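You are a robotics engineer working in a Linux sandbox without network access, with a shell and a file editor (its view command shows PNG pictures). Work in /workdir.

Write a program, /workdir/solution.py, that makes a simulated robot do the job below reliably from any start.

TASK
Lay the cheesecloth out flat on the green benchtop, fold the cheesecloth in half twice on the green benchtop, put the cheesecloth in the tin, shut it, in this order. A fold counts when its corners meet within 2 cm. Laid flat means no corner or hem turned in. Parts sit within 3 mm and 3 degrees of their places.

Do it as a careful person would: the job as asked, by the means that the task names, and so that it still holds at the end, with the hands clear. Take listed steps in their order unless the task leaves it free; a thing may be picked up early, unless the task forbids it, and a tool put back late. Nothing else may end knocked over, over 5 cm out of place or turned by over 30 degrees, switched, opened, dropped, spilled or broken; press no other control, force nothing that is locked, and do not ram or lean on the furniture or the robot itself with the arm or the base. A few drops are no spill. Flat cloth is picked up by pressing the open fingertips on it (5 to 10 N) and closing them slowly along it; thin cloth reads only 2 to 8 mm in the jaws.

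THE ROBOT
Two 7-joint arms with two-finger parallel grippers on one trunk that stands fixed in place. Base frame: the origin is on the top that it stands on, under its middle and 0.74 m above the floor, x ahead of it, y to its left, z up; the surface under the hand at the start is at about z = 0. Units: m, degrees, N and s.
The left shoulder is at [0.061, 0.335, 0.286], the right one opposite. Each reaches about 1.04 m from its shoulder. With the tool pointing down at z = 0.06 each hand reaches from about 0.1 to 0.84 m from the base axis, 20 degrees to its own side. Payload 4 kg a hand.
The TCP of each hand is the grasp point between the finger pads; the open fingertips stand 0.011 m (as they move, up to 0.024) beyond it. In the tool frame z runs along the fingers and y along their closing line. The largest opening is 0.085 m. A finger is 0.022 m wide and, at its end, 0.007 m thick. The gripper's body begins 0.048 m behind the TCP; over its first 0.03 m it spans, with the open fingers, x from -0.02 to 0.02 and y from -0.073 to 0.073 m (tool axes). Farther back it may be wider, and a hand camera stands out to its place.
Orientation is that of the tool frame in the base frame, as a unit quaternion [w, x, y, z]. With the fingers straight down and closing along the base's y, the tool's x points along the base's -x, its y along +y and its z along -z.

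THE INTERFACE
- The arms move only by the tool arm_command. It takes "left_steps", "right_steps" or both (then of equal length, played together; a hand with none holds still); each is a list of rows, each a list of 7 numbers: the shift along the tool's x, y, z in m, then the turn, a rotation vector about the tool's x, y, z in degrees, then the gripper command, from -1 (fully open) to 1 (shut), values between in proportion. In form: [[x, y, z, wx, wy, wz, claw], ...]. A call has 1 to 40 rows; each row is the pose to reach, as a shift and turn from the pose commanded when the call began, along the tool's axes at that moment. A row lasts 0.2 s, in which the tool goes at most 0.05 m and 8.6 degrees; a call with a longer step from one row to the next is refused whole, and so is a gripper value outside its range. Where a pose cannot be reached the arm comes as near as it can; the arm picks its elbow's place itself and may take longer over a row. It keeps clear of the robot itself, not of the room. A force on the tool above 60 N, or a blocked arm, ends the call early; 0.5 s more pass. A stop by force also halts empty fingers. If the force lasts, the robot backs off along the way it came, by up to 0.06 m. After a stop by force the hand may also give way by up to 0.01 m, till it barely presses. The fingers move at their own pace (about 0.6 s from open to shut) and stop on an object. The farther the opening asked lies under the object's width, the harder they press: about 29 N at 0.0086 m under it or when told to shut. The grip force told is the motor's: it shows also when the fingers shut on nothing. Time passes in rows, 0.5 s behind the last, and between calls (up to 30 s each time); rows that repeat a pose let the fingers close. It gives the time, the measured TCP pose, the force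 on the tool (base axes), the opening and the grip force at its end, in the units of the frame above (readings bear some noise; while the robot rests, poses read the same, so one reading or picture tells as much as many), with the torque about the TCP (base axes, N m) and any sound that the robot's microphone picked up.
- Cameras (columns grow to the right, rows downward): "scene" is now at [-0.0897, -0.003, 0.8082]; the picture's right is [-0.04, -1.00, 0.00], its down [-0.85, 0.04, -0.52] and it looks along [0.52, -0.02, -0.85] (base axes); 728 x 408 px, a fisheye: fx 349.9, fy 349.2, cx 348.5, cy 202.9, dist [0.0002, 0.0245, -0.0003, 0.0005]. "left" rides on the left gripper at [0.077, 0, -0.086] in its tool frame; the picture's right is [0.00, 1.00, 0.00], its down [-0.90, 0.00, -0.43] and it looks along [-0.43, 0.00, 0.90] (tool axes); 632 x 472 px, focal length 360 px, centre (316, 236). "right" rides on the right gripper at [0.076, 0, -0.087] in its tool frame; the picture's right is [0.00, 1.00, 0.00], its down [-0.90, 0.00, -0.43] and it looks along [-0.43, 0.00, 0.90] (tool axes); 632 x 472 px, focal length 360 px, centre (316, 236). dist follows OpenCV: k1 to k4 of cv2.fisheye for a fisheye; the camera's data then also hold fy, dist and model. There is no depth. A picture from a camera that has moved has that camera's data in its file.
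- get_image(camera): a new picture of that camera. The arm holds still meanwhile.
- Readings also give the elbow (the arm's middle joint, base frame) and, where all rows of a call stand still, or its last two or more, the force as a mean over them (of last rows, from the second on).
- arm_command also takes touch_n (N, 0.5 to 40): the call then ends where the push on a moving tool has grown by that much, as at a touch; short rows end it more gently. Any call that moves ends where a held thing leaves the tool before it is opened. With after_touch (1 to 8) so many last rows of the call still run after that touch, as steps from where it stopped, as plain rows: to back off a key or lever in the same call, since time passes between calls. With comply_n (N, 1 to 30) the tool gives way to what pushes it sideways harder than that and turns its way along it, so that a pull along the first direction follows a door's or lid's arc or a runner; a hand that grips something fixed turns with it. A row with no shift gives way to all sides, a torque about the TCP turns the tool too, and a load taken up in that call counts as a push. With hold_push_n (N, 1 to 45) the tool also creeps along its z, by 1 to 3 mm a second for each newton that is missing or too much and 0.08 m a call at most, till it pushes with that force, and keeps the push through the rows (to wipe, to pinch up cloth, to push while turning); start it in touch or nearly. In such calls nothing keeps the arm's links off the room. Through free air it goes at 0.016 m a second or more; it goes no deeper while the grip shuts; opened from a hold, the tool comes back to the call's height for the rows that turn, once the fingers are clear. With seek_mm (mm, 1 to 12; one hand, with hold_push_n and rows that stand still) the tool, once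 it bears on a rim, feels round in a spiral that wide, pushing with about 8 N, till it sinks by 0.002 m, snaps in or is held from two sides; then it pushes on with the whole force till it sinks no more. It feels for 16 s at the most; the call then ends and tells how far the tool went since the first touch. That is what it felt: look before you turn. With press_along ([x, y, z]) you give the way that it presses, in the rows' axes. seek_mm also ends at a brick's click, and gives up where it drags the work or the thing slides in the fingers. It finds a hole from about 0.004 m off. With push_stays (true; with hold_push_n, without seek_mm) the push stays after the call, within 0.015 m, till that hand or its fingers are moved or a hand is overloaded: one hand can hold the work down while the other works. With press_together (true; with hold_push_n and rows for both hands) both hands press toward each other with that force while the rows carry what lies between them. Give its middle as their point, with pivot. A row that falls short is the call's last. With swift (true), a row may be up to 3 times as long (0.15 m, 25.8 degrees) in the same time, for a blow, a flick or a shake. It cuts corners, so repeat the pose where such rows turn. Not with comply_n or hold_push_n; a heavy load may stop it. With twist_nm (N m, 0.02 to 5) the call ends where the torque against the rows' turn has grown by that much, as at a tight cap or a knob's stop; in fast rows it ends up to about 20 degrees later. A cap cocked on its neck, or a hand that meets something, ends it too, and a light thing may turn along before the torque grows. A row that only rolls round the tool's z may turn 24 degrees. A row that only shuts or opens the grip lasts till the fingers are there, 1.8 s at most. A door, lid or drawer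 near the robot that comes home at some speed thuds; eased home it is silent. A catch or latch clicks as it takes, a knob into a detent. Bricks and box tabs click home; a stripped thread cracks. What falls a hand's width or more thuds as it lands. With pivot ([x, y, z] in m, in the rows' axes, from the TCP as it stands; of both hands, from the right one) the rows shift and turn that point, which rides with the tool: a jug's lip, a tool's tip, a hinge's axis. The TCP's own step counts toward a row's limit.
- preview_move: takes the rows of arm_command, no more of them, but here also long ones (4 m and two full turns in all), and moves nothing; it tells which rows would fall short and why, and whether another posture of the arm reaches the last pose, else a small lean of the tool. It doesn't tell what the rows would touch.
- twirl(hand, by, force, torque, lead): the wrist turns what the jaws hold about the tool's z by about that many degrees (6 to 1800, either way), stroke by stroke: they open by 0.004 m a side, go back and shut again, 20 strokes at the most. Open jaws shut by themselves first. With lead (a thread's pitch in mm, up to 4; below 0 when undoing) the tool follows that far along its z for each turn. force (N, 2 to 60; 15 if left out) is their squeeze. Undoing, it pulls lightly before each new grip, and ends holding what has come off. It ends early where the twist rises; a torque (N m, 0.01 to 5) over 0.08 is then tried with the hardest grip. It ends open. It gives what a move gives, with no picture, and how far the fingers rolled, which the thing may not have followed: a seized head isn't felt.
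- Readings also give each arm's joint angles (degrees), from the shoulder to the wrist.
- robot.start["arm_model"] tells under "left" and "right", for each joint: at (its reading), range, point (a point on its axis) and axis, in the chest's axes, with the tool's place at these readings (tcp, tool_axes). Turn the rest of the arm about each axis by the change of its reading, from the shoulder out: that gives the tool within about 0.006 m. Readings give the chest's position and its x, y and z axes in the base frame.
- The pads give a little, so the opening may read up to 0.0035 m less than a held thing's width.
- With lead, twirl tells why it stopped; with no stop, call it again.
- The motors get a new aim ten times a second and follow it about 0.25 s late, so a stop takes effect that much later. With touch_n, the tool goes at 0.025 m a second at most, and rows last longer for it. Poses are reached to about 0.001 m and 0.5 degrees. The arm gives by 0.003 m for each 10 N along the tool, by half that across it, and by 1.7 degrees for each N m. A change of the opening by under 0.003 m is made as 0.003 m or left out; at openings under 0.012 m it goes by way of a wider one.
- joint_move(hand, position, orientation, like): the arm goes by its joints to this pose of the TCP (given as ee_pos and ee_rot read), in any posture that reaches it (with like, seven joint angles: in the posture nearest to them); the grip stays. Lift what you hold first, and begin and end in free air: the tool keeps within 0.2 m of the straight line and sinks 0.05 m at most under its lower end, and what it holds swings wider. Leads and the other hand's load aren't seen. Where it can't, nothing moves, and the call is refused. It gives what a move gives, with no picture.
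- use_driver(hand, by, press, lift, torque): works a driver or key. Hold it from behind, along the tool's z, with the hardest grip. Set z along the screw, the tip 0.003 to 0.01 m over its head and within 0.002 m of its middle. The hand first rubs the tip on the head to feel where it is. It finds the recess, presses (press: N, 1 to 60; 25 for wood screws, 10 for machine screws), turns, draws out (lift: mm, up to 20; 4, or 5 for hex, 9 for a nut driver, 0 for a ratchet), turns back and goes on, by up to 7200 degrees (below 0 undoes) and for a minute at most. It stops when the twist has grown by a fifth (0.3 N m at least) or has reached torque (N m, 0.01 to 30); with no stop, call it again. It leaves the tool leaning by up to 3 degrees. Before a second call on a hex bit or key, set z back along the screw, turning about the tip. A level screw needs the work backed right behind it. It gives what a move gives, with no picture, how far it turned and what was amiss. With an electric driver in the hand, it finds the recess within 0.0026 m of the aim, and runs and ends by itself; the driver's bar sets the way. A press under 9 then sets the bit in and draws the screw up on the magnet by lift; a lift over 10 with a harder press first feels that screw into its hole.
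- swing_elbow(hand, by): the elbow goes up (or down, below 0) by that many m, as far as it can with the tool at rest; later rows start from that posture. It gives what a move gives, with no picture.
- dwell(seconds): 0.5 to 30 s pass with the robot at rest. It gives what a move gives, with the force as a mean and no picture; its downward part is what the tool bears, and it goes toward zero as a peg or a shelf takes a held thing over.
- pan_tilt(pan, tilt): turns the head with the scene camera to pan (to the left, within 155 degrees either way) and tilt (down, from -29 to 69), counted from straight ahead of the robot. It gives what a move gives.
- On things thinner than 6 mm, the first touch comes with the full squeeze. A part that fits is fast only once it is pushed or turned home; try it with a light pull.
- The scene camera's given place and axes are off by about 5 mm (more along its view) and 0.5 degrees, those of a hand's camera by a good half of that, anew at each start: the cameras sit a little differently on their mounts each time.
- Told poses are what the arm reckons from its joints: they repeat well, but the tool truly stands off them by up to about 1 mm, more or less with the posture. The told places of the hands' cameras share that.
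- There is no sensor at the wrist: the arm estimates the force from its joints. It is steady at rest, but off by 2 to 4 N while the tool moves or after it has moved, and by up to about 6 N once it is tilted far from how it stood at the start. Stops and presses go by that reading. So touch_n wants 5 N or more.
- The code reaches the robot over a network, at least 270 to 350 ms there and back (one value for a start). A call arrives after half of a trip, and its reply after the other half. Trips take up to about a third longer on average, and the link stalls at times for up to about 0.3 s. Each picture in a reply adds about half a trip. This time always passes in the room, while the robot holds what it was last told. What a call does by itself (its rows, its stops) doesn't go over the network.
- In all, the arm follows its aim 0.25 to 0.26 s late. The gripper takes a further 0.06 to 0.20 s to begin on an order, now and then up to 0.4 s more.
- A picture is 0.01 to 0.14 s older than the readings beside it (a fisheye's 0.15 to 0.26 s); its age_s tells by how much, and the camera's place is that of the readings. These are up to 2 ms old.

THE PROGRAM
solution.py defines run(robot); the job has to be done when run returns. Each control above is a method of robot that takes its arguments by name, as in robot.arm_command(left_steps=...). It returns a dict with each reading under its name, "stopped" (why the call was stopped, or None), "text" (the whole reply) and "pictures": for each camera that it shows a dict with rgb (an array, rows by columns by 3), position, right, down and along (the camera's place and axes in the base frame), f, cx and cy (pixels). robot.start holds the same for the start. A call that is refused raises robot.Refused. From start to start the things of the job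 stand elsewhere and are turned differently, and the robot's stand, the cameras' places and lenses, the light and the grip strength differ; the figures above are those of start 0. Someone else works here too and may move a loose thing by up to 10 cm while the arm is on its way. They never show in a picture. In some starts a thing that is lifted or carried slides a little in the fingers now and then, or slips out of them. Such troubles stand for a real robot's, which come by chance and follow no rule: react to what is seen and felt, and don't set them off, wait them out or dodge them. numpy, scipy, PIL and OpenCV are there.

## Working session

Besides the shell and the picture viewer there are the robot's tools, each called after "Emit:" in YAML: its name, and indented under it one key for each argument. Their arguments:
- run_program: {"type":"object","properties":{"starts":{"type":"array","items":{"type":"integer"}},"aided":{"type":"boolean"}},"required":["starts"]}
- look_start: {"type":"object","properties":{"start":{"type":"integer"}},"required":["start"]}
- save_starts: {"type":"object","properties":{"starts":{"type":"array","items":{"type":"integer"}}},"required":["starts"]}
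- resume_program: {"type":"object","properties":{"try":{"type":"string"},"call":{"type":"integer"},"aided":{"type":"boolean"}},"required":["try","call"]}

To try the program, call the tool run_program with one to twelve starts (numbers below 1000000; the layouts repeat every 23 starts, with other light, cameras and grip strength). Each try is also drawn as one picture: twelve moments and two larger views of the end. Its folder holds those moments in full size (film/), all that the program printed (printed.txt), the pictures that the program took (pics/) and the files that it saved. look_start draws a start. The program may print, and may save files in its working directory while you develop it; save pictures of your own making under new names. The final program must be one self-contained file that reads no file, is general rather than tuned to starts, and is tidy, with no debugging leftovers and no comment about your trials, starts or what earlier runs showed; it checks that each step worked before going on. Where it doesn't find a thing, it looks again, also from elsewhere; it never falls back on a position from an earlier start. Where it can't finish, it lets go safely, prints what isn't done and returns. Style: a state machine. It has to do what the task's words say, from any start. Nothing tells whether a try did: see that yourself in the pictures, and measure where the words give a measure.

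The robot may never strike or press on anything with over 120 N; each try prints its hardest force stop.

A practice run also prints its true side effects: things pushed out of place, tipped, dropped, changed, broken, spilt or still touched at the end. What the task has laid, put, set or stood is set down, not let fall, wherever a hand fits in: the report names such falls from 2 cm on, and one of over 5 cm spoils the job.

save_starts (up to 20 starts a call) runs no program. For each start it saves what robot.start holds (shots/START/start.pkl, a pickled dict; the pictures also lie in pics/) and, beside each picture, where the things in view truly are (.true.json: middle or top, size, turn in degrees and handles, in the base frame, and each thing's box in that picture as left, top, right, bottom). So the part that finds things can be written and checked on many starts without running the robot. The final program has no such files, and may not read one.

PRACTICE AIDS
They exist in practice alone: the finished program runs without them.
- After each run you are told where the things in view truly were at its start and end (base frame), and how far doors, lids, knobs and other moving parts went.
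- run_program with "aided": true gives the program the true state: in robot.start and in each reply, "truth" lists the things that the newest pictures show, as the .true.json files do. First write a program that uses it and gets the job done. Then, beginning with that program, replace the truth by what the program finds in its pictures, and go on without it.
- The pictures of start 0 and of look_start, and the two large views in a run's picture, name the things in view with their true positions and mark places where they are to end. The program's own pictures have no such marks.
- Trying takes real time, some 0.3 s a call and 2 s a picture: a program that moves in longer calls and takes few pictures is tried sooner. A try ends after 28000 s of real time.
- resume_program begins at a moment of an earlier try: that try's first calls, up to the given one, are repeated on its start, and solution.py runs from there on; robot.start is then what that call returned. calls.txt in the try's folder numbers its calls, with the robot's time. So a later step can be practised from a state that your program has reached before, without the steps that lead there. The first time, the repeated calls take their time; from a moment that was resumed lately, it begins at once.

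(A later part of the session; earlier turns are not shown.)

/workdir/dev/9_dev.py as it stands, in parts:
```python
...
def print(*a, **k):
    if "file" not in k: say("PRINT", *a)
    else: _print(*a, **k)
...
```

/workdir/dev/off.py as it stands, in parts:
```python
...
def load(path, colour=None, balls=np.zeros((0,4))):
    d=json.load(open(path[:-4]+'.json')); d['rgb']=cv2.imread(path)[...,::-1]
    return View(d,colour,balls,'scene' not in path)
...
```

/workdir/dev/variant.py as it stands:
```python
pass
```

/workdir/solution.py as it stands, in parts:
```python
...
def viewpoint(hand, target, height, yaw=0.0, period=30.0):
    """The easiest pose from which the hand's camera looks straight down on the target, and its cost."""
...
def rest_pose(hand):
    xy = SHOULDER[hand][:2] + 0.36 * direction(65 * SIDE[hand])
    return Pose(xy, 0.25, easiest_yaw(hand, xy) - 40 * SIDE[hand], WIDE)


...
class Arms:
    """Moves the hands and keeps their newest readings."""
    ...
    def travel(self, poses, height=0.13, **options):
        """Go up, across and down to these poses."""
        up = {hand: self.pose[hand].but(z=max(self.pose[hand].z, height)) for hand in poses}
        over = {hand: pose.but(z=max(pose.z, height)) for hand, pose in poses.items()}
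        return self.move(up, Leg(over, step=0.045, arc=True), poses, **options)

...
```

```bash
cd /workdir; head -c 3000 runs/036_start4/calls.txt; echo; tail -n 12 runs/036_start4/calls.txt | cut -c1-400; cat dev/seq.py; cat dev/off.py; python3 -c "
import pickle; s=pickle.load(open('shots/0/start.pkl','rb')); print(s.keys()); import pprint; pprint.pprint(s['arm_model']); print(s['text'])"
```

```text
1 6.4 s arm_command
2 7.9 s pan_tilt
3 8.2 s get_image
4 11.6 s arm_command
5 12.9 s pan_tilt
6 13.2 s get_image
7 18.9 s arm_command
8 19.2 s get_image
9 23.2 s arm_command
10 23.6 s get_image
11 27.6 s arm_command
12 27.9 s get_image
13 33.6 s arm_command
14 33.9 s get_image
15 45.1 s arm_command
16 45.4 s get_image
17 49.7 s arm_command
18 52.1 s arm_command
19 54.2 s arm_command
20 55.2 s arm_command
21 56.9 s arm_command
22 58.9 s arm_command
23 60.5 s arm_command
24 62.1 s arm_command
25 67.8 s arm_command
26 68.2 s get_image
27 74.2 s arm_command
28 77.5 s arm_command
29 79.1 s arm_command
30 80.9 s arm_command
31 82.1 s arm_command
32 87.2 s arm_command
33 92.2 s arm_command
34 98.6 s arm_command
35 101.6 s arm_command
36 106.7 s arm_command
37 107.0 s get_image
38 112.8 s arm_command
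39 116.0 s arm_command
40 117.7 s arm_command
41 119.5 s arm_command
42 120.5 s arm_command
43 124.3 s arm_command
44 126.3 s arm_command
45 132.7 s arm_command
46 135.8 s arm_command
47 140.8 s arm_command
48 141.1 s get_image
49 147.2 s arm_command
50 150.5 s arm_command
51 152.1 s arm_command
52 154.0 s arm_command
53 155.5 s arm_command
54 160.5 s arm_command
55 162.3 s arm_command
56 168.7 s arm_command
57 171.8 s arm_command
58 176.8 s arm_command
59 177.1 s get_image
60 184.5 s arm_command
61 187.7 s arm_command
62 189.3 s arm_command
63 191.1 s arm_command
64 192.6 s arm_command
65 196.4 s arm_command
66 198.4 s arm_command
67 204.8 s arm_command
68 207.9 s arm_command
69 212.9 s arm_command
70 213.2 s get_image
71 218.9 s arm_command
72 222.3 s arm_command
73 223.9 s arm_command
74 225.7 s arm_command
75 226.9 s arm_command
76 231.0 s arm_command
77 232.8 s arm_command
78 239.2 s arm_command
79 242.9 s arm_command
80 246.7 s arm_command
81 247.8 s swing_elbow
82 249.8 s arm_command
83 250.9 s swing_elbow
84 252.2 s arm_command
85 253.3 s swing_elbow
86 254.5 s arm_command
87 255.6 s swing_elbow
88 256.9 s arm_command
89 258.0 s swing_elbow
90 259.2 s arm_command
91 260.3 s swing_elbow
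92 261.6 s arm_command
93 262.7 s swing_elbow
94 264.1 s arm_command
95 265.2 s swing_elbow
96 266.4 s arm_command
97 267.5 s swing_elbow
98 268.6 s swing_elbow

87 255.6 s swing_elbow
88 256.9 s arm_command
89 258.0 s swing_elbow
90 259.2 s arm_command
91 260.3 s swing_elbow
92 261.6 s arm_command
93 262.7 s swing_elbow
94 264.1 s arm_command
95 265.2 s swing_elbow
96 266.4 s arm_command
97 267.5 s swing_elbow
98 268.6 s swing_elbow
import sys, cv2, numpy as np, glob
# seq.py run cell ncols starts...
run=sys.argv[1]; W=int(sys.argv[2]); N=int(sys.argv[3]); rows=[]
for s in sys.argv[4:]:
    fs=sorted(glob.glob(f'/workdir/runs/{run}_start{s}/v*.png'))
    for k0 in range(0,len(fs),N):
        row=np.zeros((W,W*N,3),np.uint8)
        for k,f in enumerate(fs[k0:k0+N]):
            im=cv2.resize(cv2.imread(f),(W,W),interpolation=cv2.INTER_AREA); cv2.putText(im,s+':'+f.split('/')[-1][1:3],(3,14),0,0.45,(0,255,255),1); row[:,k*W:(k+1)*W]=im
        rows.append(row)
cv2.imwrite('/tmp/m.png',np.vstack(rows))
import sys, pickle, json, time, glob
for f in sorted(glob.glob('/workdir/src/[12]_*.py')): exec(compile(open(f).read(),f,'exec'))
def load(path, colour=None, balls=np.zeros((0,4))):
    d=json.load(open(path[:-4]+'.json')); d['rgb']=cv2.imread(path)[...,::-1]
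    return View(d,colour,balls,'scene' not in path)
def grey(a,lo,hi): return cv2.cvtColor(np.uint8(np.clip((a-lo)/(hi-lo),0,1)*255),cv2.COLOR_GRAY2BGR)
dict_keys(['stopped', 'text', 't', 'left_ee_pos', 'left_ee_rot', 'left_force', 'left_ft_torque', 'left_opening', 'left_grasp_force', 'left_joint angles', 'left_elbow', 'right_ee_pos', 'right_ee_rot', 'right_force', 'right_ft_torque', 'right_opening', 'right_grasp_force', 'right_joint angles', 'right_elbow', 'chest position', 'chest axes', 'head pan, tilt', 'pictures', 'arm_model'])
{'left': {'at': [14.77, 34.24, 54.0, 83.45, -27.93, 76.43, -138.99],
          'axis': [[0.0, 0.0, -1.0],
                   [0.2549, 0.967, 0.0],
                   [0.544, -0.1434, 0.8267],
                   [-0.4969, 0.7389, 0.4551],
                   [0.7337, 0.6377, -0.2343],
                   [-0.656, 0.7547, -0.0002],
                   [0.0004, 0.0, -1.0]],
          'point': [[0.06, 0.33, -0.1283],
                    [0.0614, 0.3352, 0.0],
                    [0.1774, 0.3112, 0.174],
                    [0.2951, 0.2763, 0.345],
                    [0.4512, 0.4045, 0.2933],
                    [0.529, 0.4719, 0.2684],
                    [0.5292, 0.4718, 0.101]],
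          'range': [[-175.0, 175.0],
                    [-126.0, 126.0],
                    [-175.0, 175.0],
                    [2.0, 145.0],
                    [-175.0, 175.0],
                    [-117.0, 117.0],
                    [-175.0, 175.0]],
          'slides': [False, False, False, False, False, False, False],
          'tcp': [0.5292, 0.4718, -0.0411],
          'tool_axes': [[-1.0, 0.0002, -0.0004],
                        [0.0002, 1.0, 0.0],
                        [0.0004, 0.0, -1.0]]},
 'right': {'at': [33.96, 15.87, -10.84, 83.16, 2.98, 81.26, 135.18],
           'axis': [[0.0, 0.0, 1.0],
                    [-0.5587, 0.8294, 0.0],
                    [-0.2268, -0.1528, -0.9619],
                    [-0.6987, 0.7135, 0.0514],
                    [-0.7007, -0.6971, 0.1521],
                    [-0.7053, 0.7089, 0.0],
                    [0.0001, 0.0001, 1.0]],
           'point': [[0.06, -0.33, -0.1283],
                     [0.063, -0.3345, 0.0],
                     [0.1143, -0.3076, 0.2024],
                     [0.1575, -0.2709, 0.4051],
                     [0.2991, -0.1211, 0.3737],
                     [0.3732, -0.0471, 0.3576],
                     [0.3731, -0.047, 0.1902]],
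           'range': [[-175.0, 175.0],
                     [-126.0, 126.0],
                     [-175.0, 175.0],
                     [2.0, 145.0],
                     [-175.0, 175.0],
                     [-117.0, 117.0],
                     [-175.0, 175.0]],
           'slides': [False, False, False, False, False, False, False],
           'tcp': [0.3731, -0.047, 0.0481],
           'tool_axes': [[-1.0, -0.0006, 0.0001],
                         [-0.0006, 1.0, -0.0001],
                         [-0.0001, -0.0001, -1.0]]}}
t: 0.0
left_ee_pos: [0.5291, 0.4719, 0.2446]
left_ee_rot: [0.0, 0.0, 1.0, 0.0]
left_force: [0.0, 0.0, 0.0]
left_ft_torque: [0.0, 0.0, 0.0]
left_opening: 0.0852
left_grasp_force: 0.0
left_joint angles: [14.8, 34.2, 54.0, 83.5, -27.9, 76.4, -139.0]
left_elbow: [0.2949, 0.2761, 0.6311]
right_ee_pos: [0.3731, -0.047, 0.3339]
right_ee_rot: [0.0, 0.0, 1.0, 0.0]
right_force: [0.0, 0.0, 0.0]
right_ft_torque: [0.0, 0.0, 0.0]
right_opening: 0.0852
right_grasp_force: 0.1
right_joint angles: [34.0, 15.9, -10.8, 83.2, 3.0, 81.3, 135.2]
right_elbow: [0.1581, -0.2711, 0.6909]
chest position: [0.0, -0.0001, 0.2857]
chest axes: [[1.0, 0.0, 0.0], [0.0, 1.0, 0.0], [0.0, 0.0, 1.0]]
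head pan, tilt: [-2.5, 58.4]
```

```bash
cd /workdir; grep -n "fell short" -B14 runs/036_start7/log.txt | cut -c1-260 | head -40; grep PLACE runs/036_start7/log.txt | cut -c1-300; for s in 1 2 5 14; do echo "== $s"; grep -n "fell short" -B4 runs/036_start$s/log.txt | cut -c1-260 | head -20; done
```

```text
24-    #20 t=58.8 rows=1   ('r', [0.326, -0.39, 0.055], [-4.0, -2.0, -3.0], 0.0355)
25-    #21 t=61.1 rows=7   ('r', [0.338, -0.494, 0.052], [-2.0, 0.0, -5.0], 0.0355)
26-    #22 t=63.0 rows=4 {'touch_n': 8} stopped in row 4 (right hand): the force on the tool changed by as muc ('r', [0.338, -0.493, 0.04], [-1.0, 0.0, -5.0], 0.0355)
27-    #23 t=64.7 rows=2   ('r', [0.338, -0.493, 0.04], [-1.0, -1.0, -3.0], 0.0751)
28-    #24 t=66.2 rows=3   ('r', [0.337, -0.493, 0.141], [-1.0, -1.0, -1.0], 0.0751)
29-  PLACE Workplace(centre=array([ 0.28, -0.06]), yaw=-15.0, run_up=0.335) bench [[-0.162, -0.704], [0.534, -0.708], [0.53, 0.604], [-0.155, 0.608]] mount {'left': [-0.0012, 0.0006, 0.0024, -0.0024, -0.0015, -0.0003]} lid Box(centre=array([ 0.33771672, -0.493
30-STATE inspect t=66.2 real=119
31-    #25 t=72.1 rows=24   ('l', [0.405, 0.042, 0.477], [2.0, 0.0, 0.0], 0.0852) ('r', [0.228, -0.644, 0.263], [-2.0, -1.0, -2.0], 0.0848)
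32-    #26 get_image {'camera': 'left'}
33-  SHAPE area 0.0359 whole True sides [0.0725, 0.1586, 0.216, 0.2492] blunt [0.008, 0.032, 0.002, 0.004] wavy 0.0743 creases 5036 corners [[0.251, -0.093], [0.267, -0.163], [0.426, -0.159], [0.452, 0.055]]
34-  TRUE {"own_corners": [[0.264, -0.091, 0.001], [0.32, 0.015, 0.002], [0.35, 0.002, 0.007], [0.423, -0.158, 0.003]], "lies_open": 0.27, "top_z": 0.067}
35-STATE spread t=72.1 real=128
36-  PINCH [('left', [0.285, 0.005], -173, -83, [0.0, 20.0], np.float64(0.38), False), ('right', [0.407, -0.127], 136, -134, [2.0, -2.0], 0.0, False)]
37-    #27 t=78.7 rows=20   ('l', [0.305, 0.016, 0.114], [1.0, 0.0, 1.0], 0.0364) ('r', [0.421, -0.141, 0.087], [-3.0, -0.0, -1.0], 0.0372)
38:PRINT spread: the left hand fell short of its pose
39-    #28 t=80.3 rows=2   ('l', [0.306, 0.015, 0.115], [0.0, -0.0, 0.0], 0.0668)
40-    #29 t=81.5 rows=1   ('l', [0.306, 0.015, 0.153], [-0.0, -0.0, -2.0], 0.0665)
41-    #30 t=82.9 rows=2   ('r', [0.421, -0.141, 0.087], [-1.0, 1.0, -1.0], 0.0672)
42-    #31 t=84.1 rows=2   ('r', [0.421, -0.141, 0.154], [-2.0, -1.0, -2.0], 0.0672)
43-    #32 swing_elbow {'hand': 'left', 'by': 0.3}
44-STATE inspect t=85.8 real=142
45-    #33 t=89.5 rows=19   ('l', [0.251, -0.029, 0.398], [1.0, 1.0, -0.0], 0.0852) ('r', [0.331, -0.584, 0.247], [0.0, -1.0, 0.0], 0.0852)
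46:PRINT inspect: the left hand fell short of its pose
47-STATE inspect t=89.5 real=146
48-    #34 t=90.9 rows=7   ('l', [0.251, -0.03, 0.401], [-0.0, 0.0, -1.0], 0.0852) ('r', [0.309, -0.602, 0.253], [-2.0, -1.0, -1.0], 0.0852)
49:PRINT inspect: the left hand fell short of its pose
50-STATE inspect t=90.9 real=148
51-    #35 t=92.3 rows=7   ('l', [0.25, -0.03, 0.407], [-1.0, 1.0, -1.0], 0.0852) ('r', [0.292, -0.615, 0.256], [-3.0, -3.0, -2.0], 0.0852)
52:PRINT inspect: the left hand fell short of its pose
53-STATE inspect t=92.3 real=151
54-    #36 t=93.6 rows=7   ('l', [0.25, -0.031, 0.412], [1.0, 1.0, -1.0], 0.0852) ('r', [0.277, -0.625, 0.26], [-1.0, -1.0, -1.0], 0.0852)
55:PRINT inspect: the left hand fell short of its pose
56-STATE inspect t=93.6 real=153
57-    #37 t=94.8 rows=7   ('l', [0.25, -0.031, 0.416], [0.0, 1.0, -1.0], 0.0852) ('r', [0.264, -0.632, 0.263], [-0.0, -0.0, -2.0], 0.0852)
58:PRINT inspect: the left hand fell short of its pose
59-STATE inspect t=94.8 real=154
60-    #38 t=96.1 rows=7   ('l', [0.249, -0.032, 0.418], [2.0, -0.0, -2.0], 0.0852) ('r', [0.254, -0.638, 0.265], [-2.0, 1.0, -3.0], 0.0852)
61:PRINT inspect: the left hand fell short of its pose
62-STATE inspect t=96.1 real=156
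63-    #39 t=97.4 rows=7   ('l', [0.249, -0.032, 0.421], [0.0, 0.0, -1.0], 0.0852) ('r', [0.245, -0.642, 0.267], [0.0, -0.0, 0.0], 0.0852)
  PLACE Workplace(centre=array([ 0.28, -0.06]), yaw=-15.0, run_up=0.335) bench [[-0.162, -0.704], [0.534, -0.708], [0.53, 0.604], [-0.155, 0.608]] mount {'left': [-0.0012, 0.0006, 0.0024, -0.0024, -0.0015, -0.0003]} lid Box(centre=array([ 0.33771672, -0.49310087]), yaw=-0.30155148832900847, size=0.2
== 1
170-  TRUE {"own_corners": [[0.244, -0.204, 0.001], [0.261, 0.14, 0.003], [0.604, 0.132, 0.002], [0.589, -0.201, 0.015]], "lies_open": 0.95, "top_z": 0.015}
171-STATE fold_once t=352.7 real=842
172-  PINCH [('left', [0.258, -0.178], 88, -182, [-0.0, -3.0], 0.0, False), ('right', [0.579, -0.182], 88, -182, [-0.0, -3.0], 0.0, False)]
173-    #115 t=359.6 rows=20   ('l', [0.272, -0.181, 0.19], [-0.0, 2.0, 2.0], 0.0373) ('r', [0.577, -0.247, 0.161], [-1.0, -0.0, 0.0], 0.0373)
174:PRINT fold_once: the left hand fell short of its pose
== 2
51-  TRUE {"own_corners": [[0.169, -0.013, 0.013], [0.283, 0.113, 0.001], [0.195, 0.067, 0.002], [0.48, 0.053, 0.001]], "lies_open": 0.27, "top_z": 0.038}
52-STATE spread t=115.3 real=222
53-  PINCH [('left', [0.445, 0.061], -155, -245, [3.0, 1.0], 0.0, False), ('right', [0.151, 0.101], -31, 59, [0.0, 6.0], np.float64(0.81), False)]
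54-    #38 t=124.9 rows=37   ('l', [0.396, 0.033, 0.264], [0.0, -1.0, 2.0], 0.0367) ('r', [0.411, -0.1, 0.196], [-1.0, 1.0, -2.0], 0.0376)
55:PRINT spread: the left hand fell short of its pose
== 5
121-    #81 t=258.7 rows=4 {'hold_push_n': 14}  ('l', [0.211, -0.245, 0.024], [0.0, 3.0, 14.0], 0.0384)
122-    #82 t=260.6 rows=5 {'hold_push_n': 14}  ('l', [0.205, -0.23, 0.026], [0.0, -2.0, 12.0], 0.0024)
123-    #83 t=261.6 rows=1   ('l', [0.204, -0.225, 0.037], [-0.0, 0.0, -2.0], 0.0024)
124-    #84 t=265.5 rows=40   ('l', [0.124, -0.264, 0.377], [0.0, 1.0, -1.0], 0.0024)
125:PRINT spread: the left hand fell short of its pose
--
143-    #97 t=300.9 rows=4 {'hold_push_n': 14}  ('l', [0.11, -0.189, 0.026], [2.0, 2.0, 11.0], 0.0384)
144-    #98 t=303.2 rows=5 {'hold_push_n': 14}  ('l', [0.12, -0.204, 0.028], [-1.0, 2.0, 14.0], 0.0027)
145-    #99 t=304.2 rows=1   ('l', [0.119, -0.201, 0.039], [1.0, 0.0, -0.0], 0.0027)
146-    #100 t=307.8 rows=38   ('l', [0.091, -0.258, 0.38], [0.0, 2.0, -1.0], 0.0027)
147:PRINT spread: the left hand fell short of its pose
== 14
57-  TRUE {"own_corners": [[0.172, -0.155, 0.017], [0.483, -0.261, 0.016], [0.569, 0.07, 0.015], [0.247, 0.161, 0.001]], "lies_open": 0.98, "top_z": 0.017}
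58-STATE fold_once t=123.4 real=303
59-  PINCH [('left', [0.181, -0.147], 75, -195, [-1.0, -3.0], 0.0, False), ('right', [0.483, -0.228], 75, -195, [-1.0, -3.0], 0.0, False)]
60-    #39 t=131.6 rows=16   ('l', [0.184, -0.161, 0.173], [1.0, -0.0, -2.0], 0.0376) ('r', [0.477, -0.247, 0.153], [-1.0, 2.0, -2.0], 0.0368)
61:PRINT fold_once: the left hand fell short of its pose
```

```bash
cd /workdir; ls runs/036_start4/film runs/036_start7/film; python3 - <<'E'
import cv2,glob,numpy as np
a=[cv2.imread(sorted(glob.glob('/workdir/runs/036_start%d/film/*.*'%s))[-1]) for s in (4,7)]
print([x.shape for x in a if x is not None])
E
```

```text
runs/036_start4/film:
00_0s.png
01_13s.png
02_28s.png
03_52s.png
04_74s.png
05_99s.png
06_113s.png
07_136s.png
08_169s.png
09_208s.png
10_231s.png
11_269s.png

runs/036_start7/film:
00_0s.png
01_8s.png
02_13s.png
03_28s.png
04_36s.png
05_56s.png
06_61s.png
07_72s.png
08_79s.png
09_90s.png
10_95s.png
11_105s.png
[(400, 640, 3), (400, 640, 3)]
```

View /workdir/runs/036_start7/film.png

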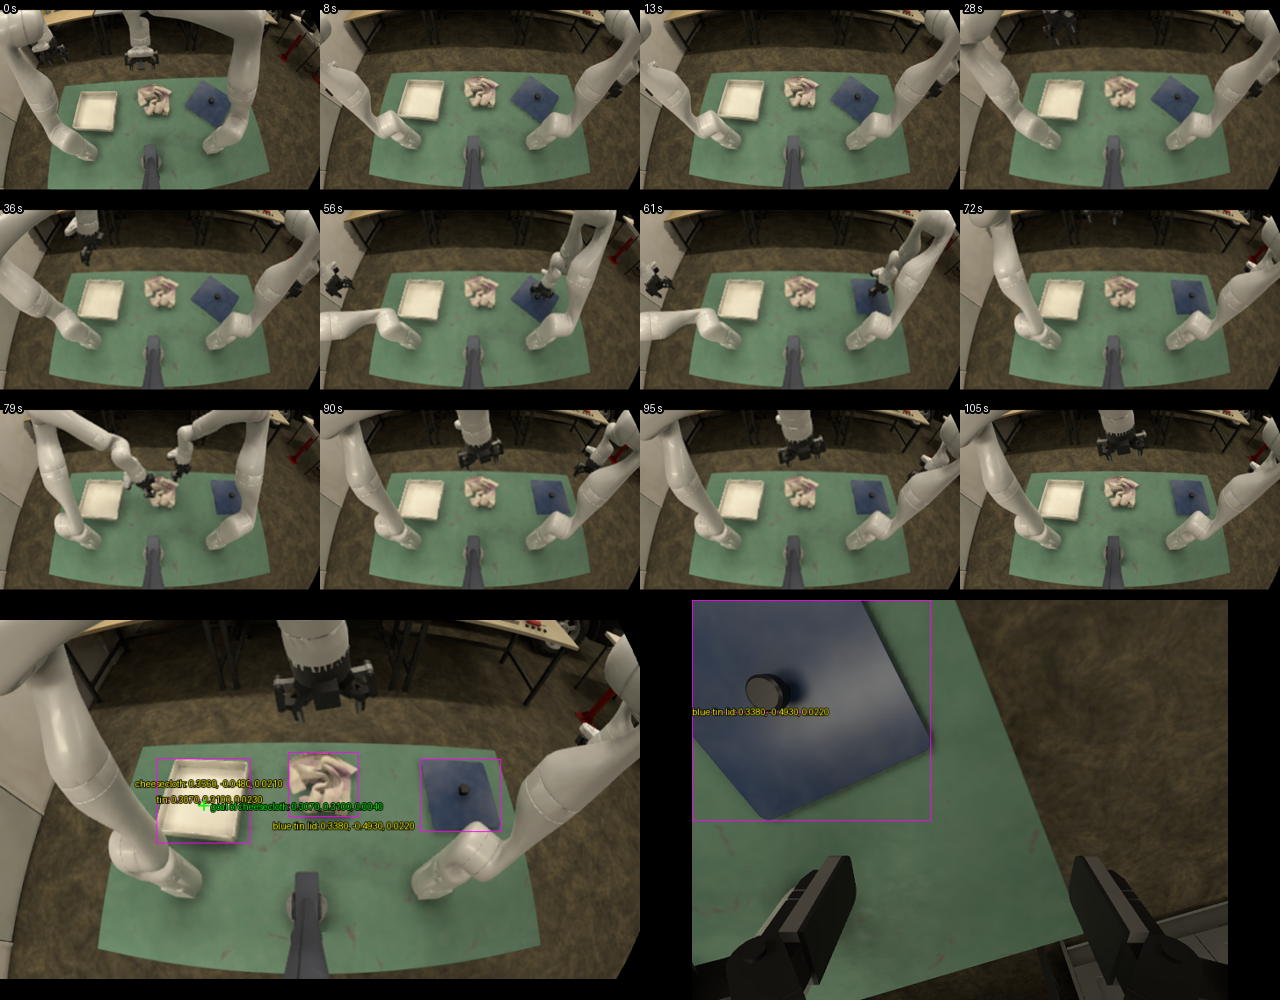

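```bash
cd /workdir; cat > dev/x1.py <<'E'
def run(robot):
    log=open('log.txt','w')
    def say(*a): print(*a,file=log,flush=True)
    say(robot.start['text'])
    arms=Arms(robot)
    say(arms.pose)
    c,p=viewpoint('left',np.array([0.28,-0.06]),0.6,-15,180.0)
    say(c,p)
    try:
        arms.travel({'left':p},within=0.1)
    except Setback as e: say(e)
    say(arms.reading['text'])
    try:
        arms.travel({'left':rest_pose('left')},within=0.1)
    except Setback as e: say(e)
    say(arms.reading['text'])
E
cat src/[1-3]_*.py dev/x1.py > solution.py
```

```text
(no output)
```

Emit:
resume_program:
  try: "036_start7"
  call: 27

```text
start 7: the program ran to its end; ended at 88 s after 2 calls; force stops 0; side effects: none; picture: runs/037_start7/film.png
truly, at the start (base frame, m): cheesecloth middle [0.356, -0.048, 0.021], its own corners [[0.264, -0.091, 0.001], [0.32, 0.015, 0.002], [0.35, 0.002, 0.007], [0.423, -0.158, 0.003]], 27% lying open; green benchtop top [0.18, -0.05, 0.0], turned -90.0 degrees; cloth tin top [0.307, 0.31, 0.004], turned 176.0 degrees; tin middle [0.307, 0.31, 0.023], turned 176.0 degrees; blue tin lid middle [0.326, -0.388, 0.022], turned -131.0 degrees
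truly, at the end (base frame, m): cheesecloth middle [0.356, -0.048, 0.021], its own corners [[0.264, -0.091, 0.001], [0.32, 0.015, 0.002], [0.35, 0.002, 0.007], [0.423, -0.158, 0.003]], 27% lying open; green benchtop top [0.18, -0.05, 0.0], turned -90.0 degrees; cloth tin top [0.307, 0.31, 0.004], turned 176.0 degrees; tin middle [0.307, 0.31, 0.023], turned 176.0 degrees; blue tin lid middle [0.338, -0.493, 0.022], turned -90.0 degrees
```

```bash
cd /workdir; cat runs/037_start7/log.txt | cut -c1-700
```

```text
t: 78.7
left_ee_pos: [0.3053, 0.0155, 0.1144]
left_ee_rot: [0.115, 0.65, 0.739, -0.133]
left_force: [1.0, 0.3, 0.9]
left_ft_torque: [0.12, 0.02, 0.02]
left_opening: 0.0364
left_grasp_force: 0.2
left_joint angles: [175.7, -33.7, 123.5, 128.0, 38.4, 21.1, -175.7]
left_elbow: [0.289, 0.3321, 0.6391]
left hand out of reach, approached as far as the arm can: row 20 (row 20: joint 1, 7 at its end (1 is at the shoulder); short by 0.028 m and 0.0 degrees)
right_ee_pos: [0.421, -0.141, 0.0866]
right_ee_rot: [-0.025, 0.919, 0.393, -0.013]
right_force: [-2.9, -0.3, -0.8]
right_ft_torque: [-0.06, -0.54, 0.13]
right_opening: 0.0372
right_grasp_force: 0.1
right_joint angles: [19.3, 32.2, -8.4, 110.1, 2.4, 39.2, 17.9]
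right_elbow: [0.2728, -0.2609, 0.6421]
left joints allow a turn about the tool's z of: [360.0, 0.0]
right joints allow a turn about the tool's z of: [260.0, -220.0]
chest position: [0.0001, -0.0, 0.2859]
chest axes: [[1.0, 0.0, 0.0], [0.0, 1.0, 0.0], [0.0, 0.0, 1.0]]
head pan, tilt: [0.1, 61.9]
{'left': Pose(xy=array([0.30522965, 0.00719036]), z=np.float64(0.09188456232147948), yaw=-82.66758396024153, gap=0.085, lean=array([ 0.1715058, 20.2572348])), 'right': Pose(xy=array([ 0.41995474, -0.14014226]), z=np.float64(0.0626381194714164), yaw=-133.693143356803, gap=0.085, lean=array([ 2.4966985 , -2.04877896]))}
0.04557254359681025 Pose(xy=array([ 0.23038383, -0.04670539]), z=np.float64(0.4759415889435734), yaw=np.float64(-195.0), gap=0.085, lean=array([-12.07407283,   3.23523806]))
the left hand fell short of its pose
t: 82.6
left_ee_pos: [0.2494, -0.0297, 0.4094]
left_ee_rot: [0.082, 0.986, 0.127, 0.065]
left_force: [0.9, 0.7, -1.6]
left_ft_torque: [-0.09, 0.09, -0.14]
left_opening: 0.0852
left_grasp_force: 0.0
left_joint angles: [175.3, -14.3, 93.7, 86.1, 21.5, 83.2, -95.6]
left_elbow: [0.1589, 0.3261, 0.6949]
left hand out of reach, approached as far as the arm can: row 14 (row 14: joint 1 at its end (1 is at the shoulder); short by 0.01 m and 4.0 degrees)
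right_ee_pos: [0.4207, -0.1412, 0.087]
right_ee_rot: [-0.025, 0.919, 0.393, -0.011]
right_force: [-1.4, 0.9, -0.9]
right_ft_torque: [-0.2, -0.32, 0.17]
right_opening: 0.0372
right_grasp_force: 0.0
right_joint angles: [19.4, 32.1, -8.4, 110.3, 2.5, 39.1, 17.8]
right_elbow: [0.2719, -0.261, 0.643]
left joints allow a turn about the tool's z of: [270.0, -80.0]
chest position: [0.0001, -0.0, 0.2859]
chest axes: [[1.0, 0.0, 0.0], [0.0, 1.0, 0.0], [0.0, 0.0, 1.0]]
head pan, tilt: [0.1, 61.9]
t: 88.2
left_ee_pos: [0.2117, 0.6567, 0.2753]
left_ee_rot: [0.002, 0.976, 0.217, 0.003]
left_force: [-0.5, 1.4, -0.1]
left_ft_torque: [0.0, -0.22, -0.11]
left_opening: 0.0852
left_grasp_force: 0.1
left_joint angles: [62.0, -57.5, 66.3, 103.9, 51.9, 101.2, -22.0]
left_elbow: [-0.0969, 0.6452, 0.517]
right_ee_pos: [0.4208, -0.1411, 0.0871]
right_ee_rot: [-0.025, 0.919, 0.393, -0.011]
right_force: [-1.5, 0.9, -0.9]
right_ft_torque: [-0.23, -0.34, 0.17]
right_opening: 0.0372
right_grasp_force: 0.2
right_joint angles: [19.4, 32.1, -8.4, 110.3, 2.5, 39.1, 17.8]
right_elbow: [0.2719, -0.261, 0.643]
left joints allow a turn about the tool's z of: [210.0, -210.0]
chest position: [0.0001, -0.0, 0.2859]
chest axes: [[1.0, 0.0001, 0.0], [-0.0001, 1.0, 0.0], [0.0, 0.0, 1.0]]
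head pan, tilt: [0.1, 61.9]
```

```bash
cd /workdir; python3 dev/seq.py 036 400 4 19 14; ls runs/036_start19/pics | head -50
```

```text
000_left.json
000_left.png
000_right.json
000_right.png
000_scene.json
000_scene.png
004_scene.json
004_scene.png
007_scene.json
007_scene.png
010_left.json
010_left.png
012_left.json
012_left.png
015_left.json
015_left.png
018_left.json
018_left.png
021_left.json
021_left.png
038_left.json
038_left.png
054_left.json
054_left.png
069_left.json
069_left.png
080_left.json
080_left.png
091_left.json
091_left.png
105_left.json
105_left.png
107_right.json
107_right.png
119_left.json
119_left.png
121_left.json
121_left.png
130_left.json
130_left.png
132_left.json
132_left.png
141_left.json
141_left.png
144_left.json
144_left.png
152_left.json
152_left.png
155_left.json
155_left.png
```

View /tmp/m.png

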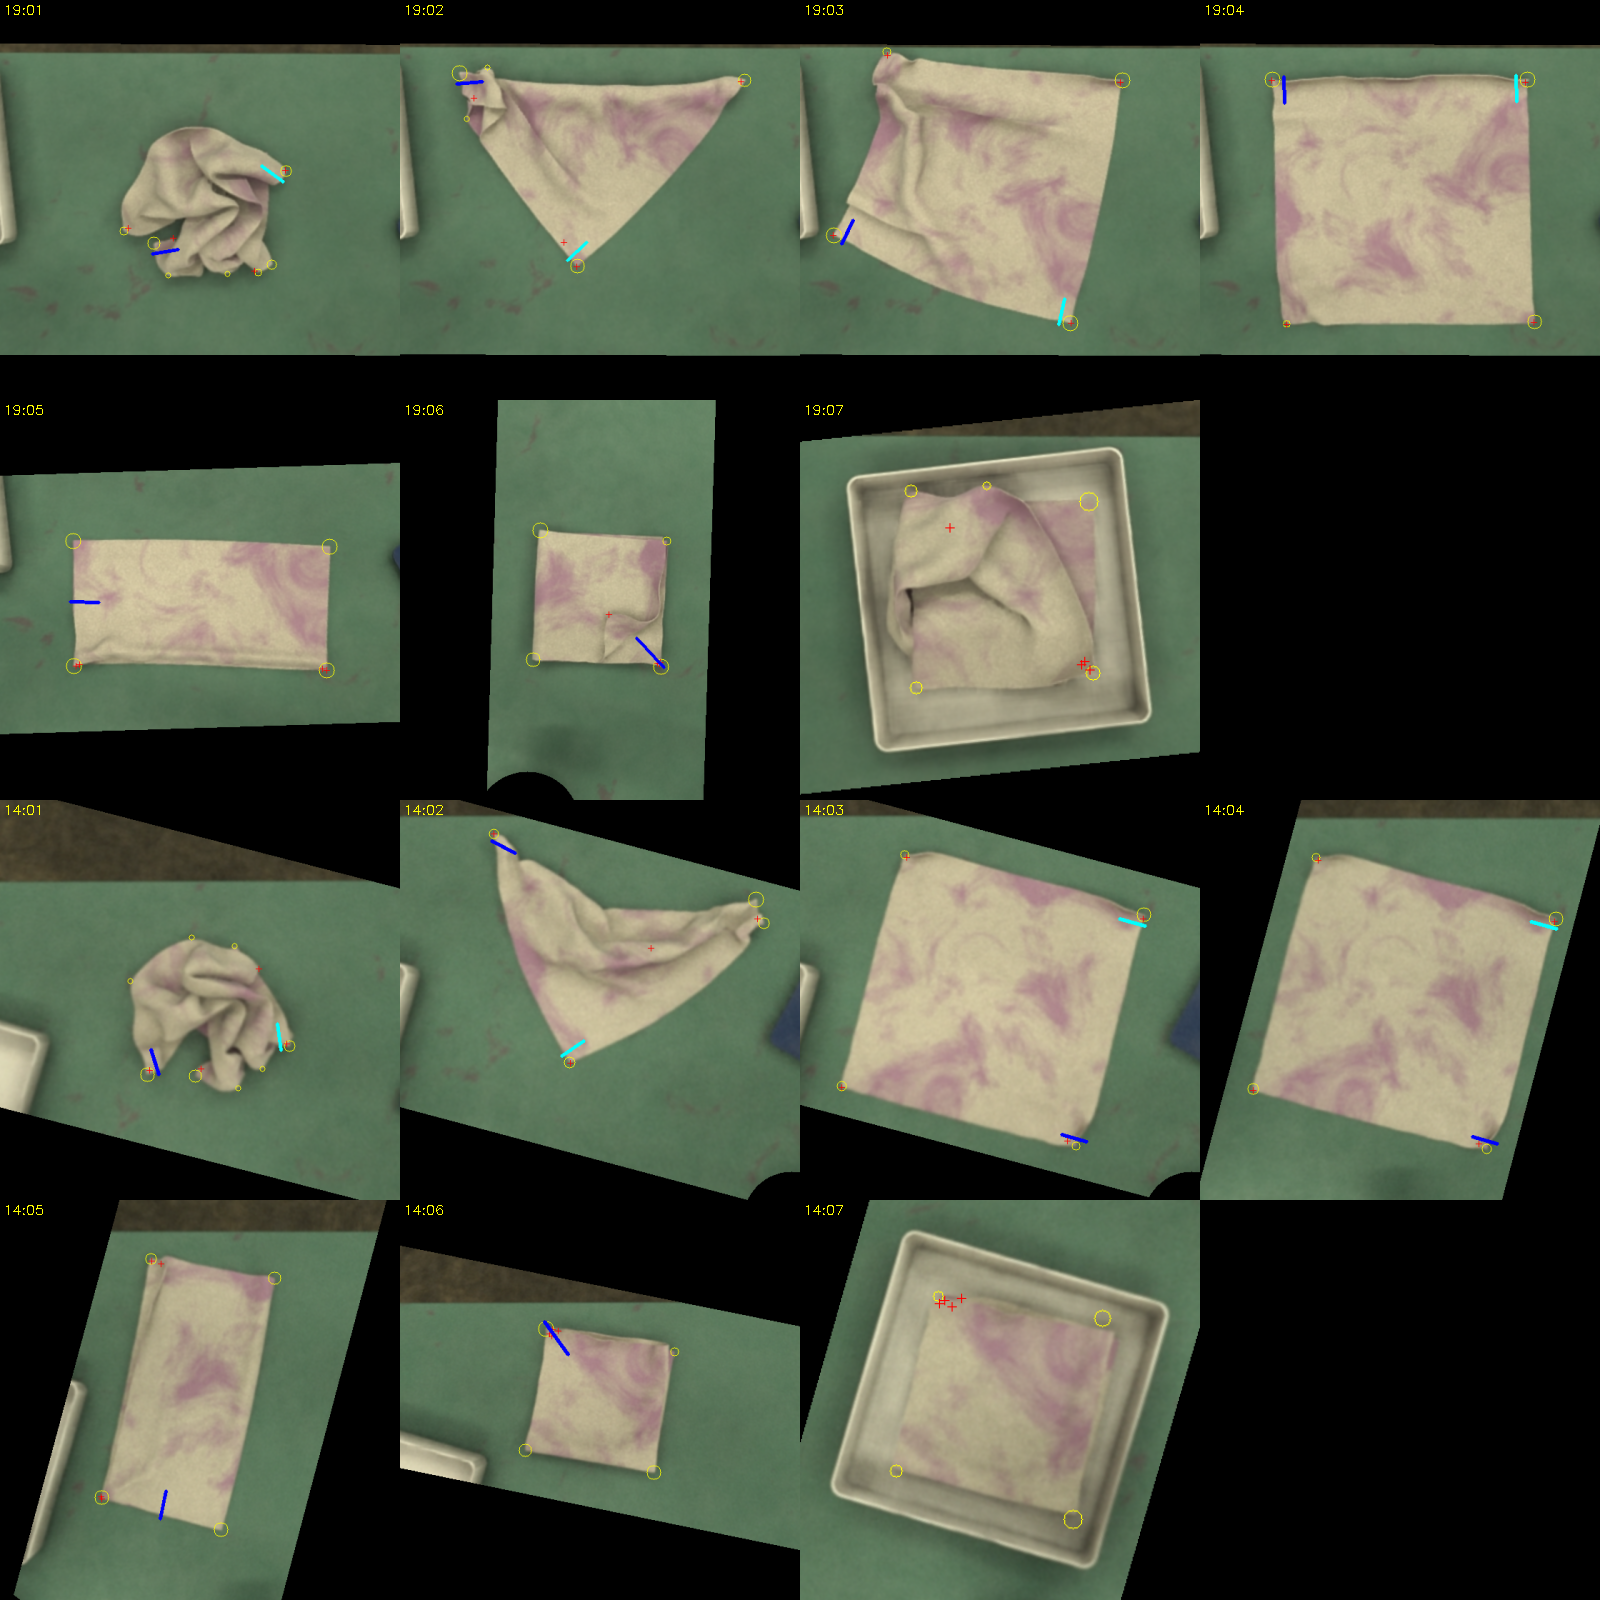

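```bash
cd /workdir; cat > dev/spr.py <<'E'
import sys, glob, re, json, numpy as np
np_=np
for d in sorted(glob.glob('/workdir/runs/%s_*'%sys.argv[1]), key=lambda s:int(s.split('start')[-1])):
    L=open(d+'/log.txt').read().split('\n'); true=None; n=0
    for i,l in enumerate(L):
        if l.startswith('  TRUE'): true=json.loads(l[7:]); n+=1
        if l.startswith('STATE spread'):
            j=i+1; pin=None; held=None; op=None; span=None; nxt=None; msg=''
            while j<len(L) and not L[j].startswith('  TRUE') and not L[j].startswith('END'):
                m=L[j]
                if m.startswith('  PINCH'): pin=eval(m[8:])
                if 'hold_push' in m and 'rows=5' in m: op=re.findall(r'\], ([\d.]+)\)',L[j+1])
                if "'touch_n': 6" in m:
                    p=[eval(x) for x in re.findall(r"'[lr]', (\[[^\]]*\])",m)]; span=(np.linalg.norm(np.subtract(*p)),'stopped' in m)
                if m.startswith('  HELD'): held=json.loads(m[7:]); hp=[eval(x) for x in re.findall(r"'[lr]', (\[[^\]]*\])",L[j-1])]
                if m.startswith('PRINT'): msg=m[13:45]
                j+=1
            if j<len(L) and L[j].startswith('  TRUE'): nxt=json.loads(L[j][7:])
            if not pin: continue
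            c=np.array(true['own_corners'])[:,:2]; s=''
            for k,p in enumerate(pin):
                dist=np.linalg.norm(c-p[1],axis=1); near=[f'{q}@{dist[q]*1000:.0f}' for q in np.argsort(dist) if dist[q]<0.075]
                h=''
                if held:
                    dd=np.linalg.norm(np.array(held['own_corners'])[:,:2]-hp[k][:2],axis=1); h=','.join(f'{q}@{dd[q]*1000:.0f}' for q in np.argsort(dd) if dd[q]<0.075)
                s+=f" | {p[0][0]}{'T' if p[-1] else ' '} {','.join(near):16s} o={op[k] if op else '-':6s} held {h:16s}"
            print(f"{d.split('start')[-1]:>3}:{n:02d} {true['lies_open']:.2f}->{nxt['lies_open'] if nxt else 0:.2f}{s} {'%.3f%s'%(span[0],'*' if span[1] else ' ') if span else ''} {msg}")
E
python3 dev/spr.py 036
```

```text
  0:01 0.25->0.31 | l  2@30,1@42        o=0.0019 held 2@15              
  0:02 0.31->0.42 | l  0@35             o=0.0029 held 0@11             | r  2@32             o=0.0029 held 2@12             0.334  
  0:03 0.42->0.45 | l  0@33             o=0.0031 held 0@14             | r  2@36             o=0.0029 held 2@13             0.334  
  0:04 0.45->0.43 | lT 0@49             o=0.0024 held 0@42             | rT 2@51             o=0.0024 held 2@33             0.334  
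  0:05 0.43->0.83 | l  0@40             o=0.0024 held 0@15             | r  1@35             o=0.0029 held 1@14             0.314* 
  0:06 0.83->0.88 | l  0@30             o=0.0041 held 0@25             | r  1@29             o=0.0019 held 1@0              0.319* 
  0:07 0.88->0.97 | l  0@35             o=0.0036 held 0@15             | r  1@33             o=0.0019 held 1@4              0.304* 
  1:01 0.27->0.47 | l  1@13,2@53        o=0.0032 held 1@28             | r  3@35             o=0.0023 held 3@15             0.336  
  1:02 0.47->0.97 | l  1@37             o=0.0037 held 1@23             | r  0@35             o=0.0023 held 0@15             0.337  
  1:05 0.25->0.26 | l                   o=0.0032 held                  | r                   o=0.0044 held                  0.337   the load slipped out of the fin
  1:06 0.26->0.58 | lT 3@29,0@41,2@48   o=0.0023 held 2@35             | rT                  o=0.0023 held                  0.338  
  1:07 0.58->0.92 | l  2@34             o=0.0032 held 2@12             | r  3@35             o=0.0023 held 3@15             0.319* 
  1:08 0.92->0.95 | l  2@33             o=0.0023 held 2@17             | r  3@29             o=0.0028 held 3@4              0.329* 
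  1:11 0.52->0.53 | l                   o=0.0053 held                  | r                   o=0.0032 held                  0.334  
  2:01 0.28->0.27 | l  3@37             o=0.0029 held 3@11              
  2:02 0.27->0.27 | l  3@36             o=-      held                  | r  2@56             o=-      held                    the left hand fell short of its
  2:03 0.27->0.44 | lT 2@41             o=0.0035 held                  | rT 3@45             o=0.004  held 3@43             0.273* 
  2:04 0.44->0.33 | l  1@35             o=0.0029 held 1@8              | r  3@7              o=0.0029 held 3@15             0.330  
  2:05 0.33->0.56 | lT 1@42             o=0.0024 held 1@19             | rT 3@25             o=0.0024 held                  0.332  
  2:06 0.56->0.91 | l  0@36             o=0.0029 held 0@16             | r  3@37             o=0.0024 held 3@12             0.322* 
  2:07 0.91->0.90 | l  0@37             o=0.0033 held 0@10             | r  3@33             o=0.0024 held 3@5              0.321* 
  3:01 0.26->0.91 | l  2@34,1@61        o=0.0021 held 2@44             | r  3@36             o=0.0037 held 3@12             0.294* 
  3:02 0.91->0.97 | l  1@36             o=0.0023 held 1@13             | r  0@37             o=0.0028 held 0@11             0.330* 
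  3:04 0.49->0.51 | l  2@19,1@32        o=0.0028 held 1@7,2@16         | r  3@17,0@31        o=0.0028 held 3@5,0@14         0.335  
  3:05 0.51->0.46 | lT 2@47,1@47        o=0.0023 held 2@17             | rT 3@41,0@49        o=0.0037 held 3@29,0@35        0.315* 
  3:06 0.46->0.66 | l  1@22             o=0.0097 held 1@12             | r                   o=0.0032 held                  0.339  
  3:07 0.66->0.68 | l  1@21             o=0.0069 held 1@13             | r                   o=0.0032 held                  0.339  
  3:08 0.68->0.79 | lT 1@41             o=0.0021 held 1@30             | rT                  o=0.0023 held                  0.341  
  4:01 0.29->0.97 | l  2@34,1@65        o=0.0028 held 2@9              | r  3@35             o=0.0019 held 3@27             0.323* 
  4:02 0.97->0.96 | l  1@34             o=0.0028 held 1@14             | r  0@33             o=0.0019 held 0@9              0.329* 
  4:03 0.96->0.98 | l  1@30             o=0.0019 held 1@0              | r  0@34             o=0.0028 held 0@10             0.328* 
  4:04 0.98->0.94 | l  2@31             o=0.0015 held 2@12             | r  3@29             o=0.0025 held 3@19             0.333  
  4:05 0.94->0.00 | l  1@21             o=0.0028 held 1@3              | r  0@21             o=0.0037 held 0@8              0.328* , as 'inspect' was tried too oft
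  5:01 0.27->0.38 | l  3@35             o=0.0024 held 3@11              
  5:02 0.38->0.41 | l  3@15             o=0.0027 held 3@33              
  5:03 0.41->0.43 | l  3@32             o=0.0027 held 3@28              
  5:04 0.43->0.49 | l  3@30             o=0.0027 held 3@23              
  5:05 0.49->0.34 | l  3@34             o=0.0024 held 3@13              
  5:06 0.34->0.17 | l  0@33             o=0.0024 held                    the left hand fell short of its
  5:07 0.17->0.21 | l  3@37,2@57        o=0.0027 held                    the left hand fell short of its
  7:01 0.27->0.00 | l  1@36,2@65        o=-      held                  | r  3@35             o=-      held                   , as 'inspect' was tried too oft
  8:01 0.28->0.42 | l  2@35,1@64        o=0.0027 held 2@15             | r  0@31             o=0.0023 held 0@47             0.340  
  8:02 0.42->0.47 | l  2@35             o=0.0021 held 2@11             | r  0@36             o=0.0027 held 0@35             0.339  
  8:03 0.47->0.46 | lT 2@46             o=0.0036 held 2@32             | rT 0@26             o=0.0027 held 0@14             0.339  
  8:04 0.46->0.29 | l  2@35             o=0.0021 held                  | r  3@27,1@37        o=0.0027 held                  0.340   the load slipped out of the fin
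  8:05 0.29->0.30 | lT 3@4,1@31         o=0.0036 held 3@4,1@5           
  8:06 0.30->0.34 | l  1@40,3@50        o=0.0053 held                  | r  0@36             o=0.0036 held                  0.339   the load slipped out of the fin
  8:07 0.34->0.77 | lT 1@43,3@46        o=0.0023 held 1@39             | rT 0@49             o=0.004  held 0@26             0.291* 
 13:01 0.27->0.75 | l  0@18             o=0.0024 held 0@45             | r  3@37             o=0.0024 held 3@17             0.263* 
 13:02 0.75->0.41 | l  1@41             o=0.0036 held 1@17             | r  3@20             o=0.0027 held 3@4              0.345  
 13:03 0.41->0.41 | lT 0@38,2@52        o=0.0    held                    the fingers closed on nothing
 13:04 0.41->0.41 | l  1@40             o=0.0036 held 1@23             | r  3@29             o=0.0032 held 3@4              0.343  
 13:05 0.41->0.45 | lT 1@43             o=0.0024 held 1@23             | rT 3@37             o=0.0027 held 3@3              0.344  
 13:06 0.45->0.51 | l  1@13             o=0.0024 held 1@13             | r  3@12             o=0.0053 held 3@19             0.343  
 13:07 0.51->0.40 | lT 1@5              o=0.002  held 1@24             | rT 3@16             o=0.0068 held 3@24             0.343  
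 14:01 0.25->0.46 | l  2@29             o=0.0029 held 2@24             | r  0@31             o=0.0035 held 0@6              0.334  
 14:02 0.46->0.98 | l  2@40             o=0.0024 held 2@11             | r  1@36             o=0.0024 held 1@14             0.307* 
 16:01 0.28->0.45 | l  2@40,1@42        o=0.0033 held 1@43             | r  3@36             o=0.003  held 3@18             0.336  
 16:02 0.45->0.42 | l  0@4,2@35         o=0.0022 held 0@1,2@10         | r  3@34             o=0.0022 held 3@16             0.300* 
 16:03 0.42->0.45 | lT 0@35,2@47        o=0.003  held 0@13,2@22        | rT 3@19             o=0.0033 held 3@9              0.277* 
 16:04 0.45->0.98 | l  1@30             o=0.0022 held 1@14             | r  0@27,2@36        o=0.003  held 2@20             0.313* 
 16:05 0.98->0.96 | l  3@6              o=0.003  held 3@11             | r  2@37             o=0.003  held 2@13             0.323* 
 16:06 0.96->0.95 | l  3@24             o=0.003  held 3@27             | r  2@29             o=0.0022 held 2@10             0.333* 
 16:07 0.95->0.96 | l  3@19             o=0.0033 held 3@23             | r  2@32             o=0.003  held 2@2              0.336  
 19:01 0.27->0.46 | l  1@17             o=0.0037 held 1@18             | r  3@34             o=0.0019 held 3@12             0.339  
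 19:02 0.46->0.85 | l  1@26             o=0.0037 held 1@26             | r  2@32,0@37        o=0.003  held 0@14             0.327* 
 19:03 0.85->0.97 | l  2@35             o=0.0022 held 2@13             | r  3@35             o=0.0022 held 3@13             0.328* 
```

```bash
cd /workdir; python3 dev/seq.py 036 240 8 0 8 13 5 2 16
```

```text
(no output)
```

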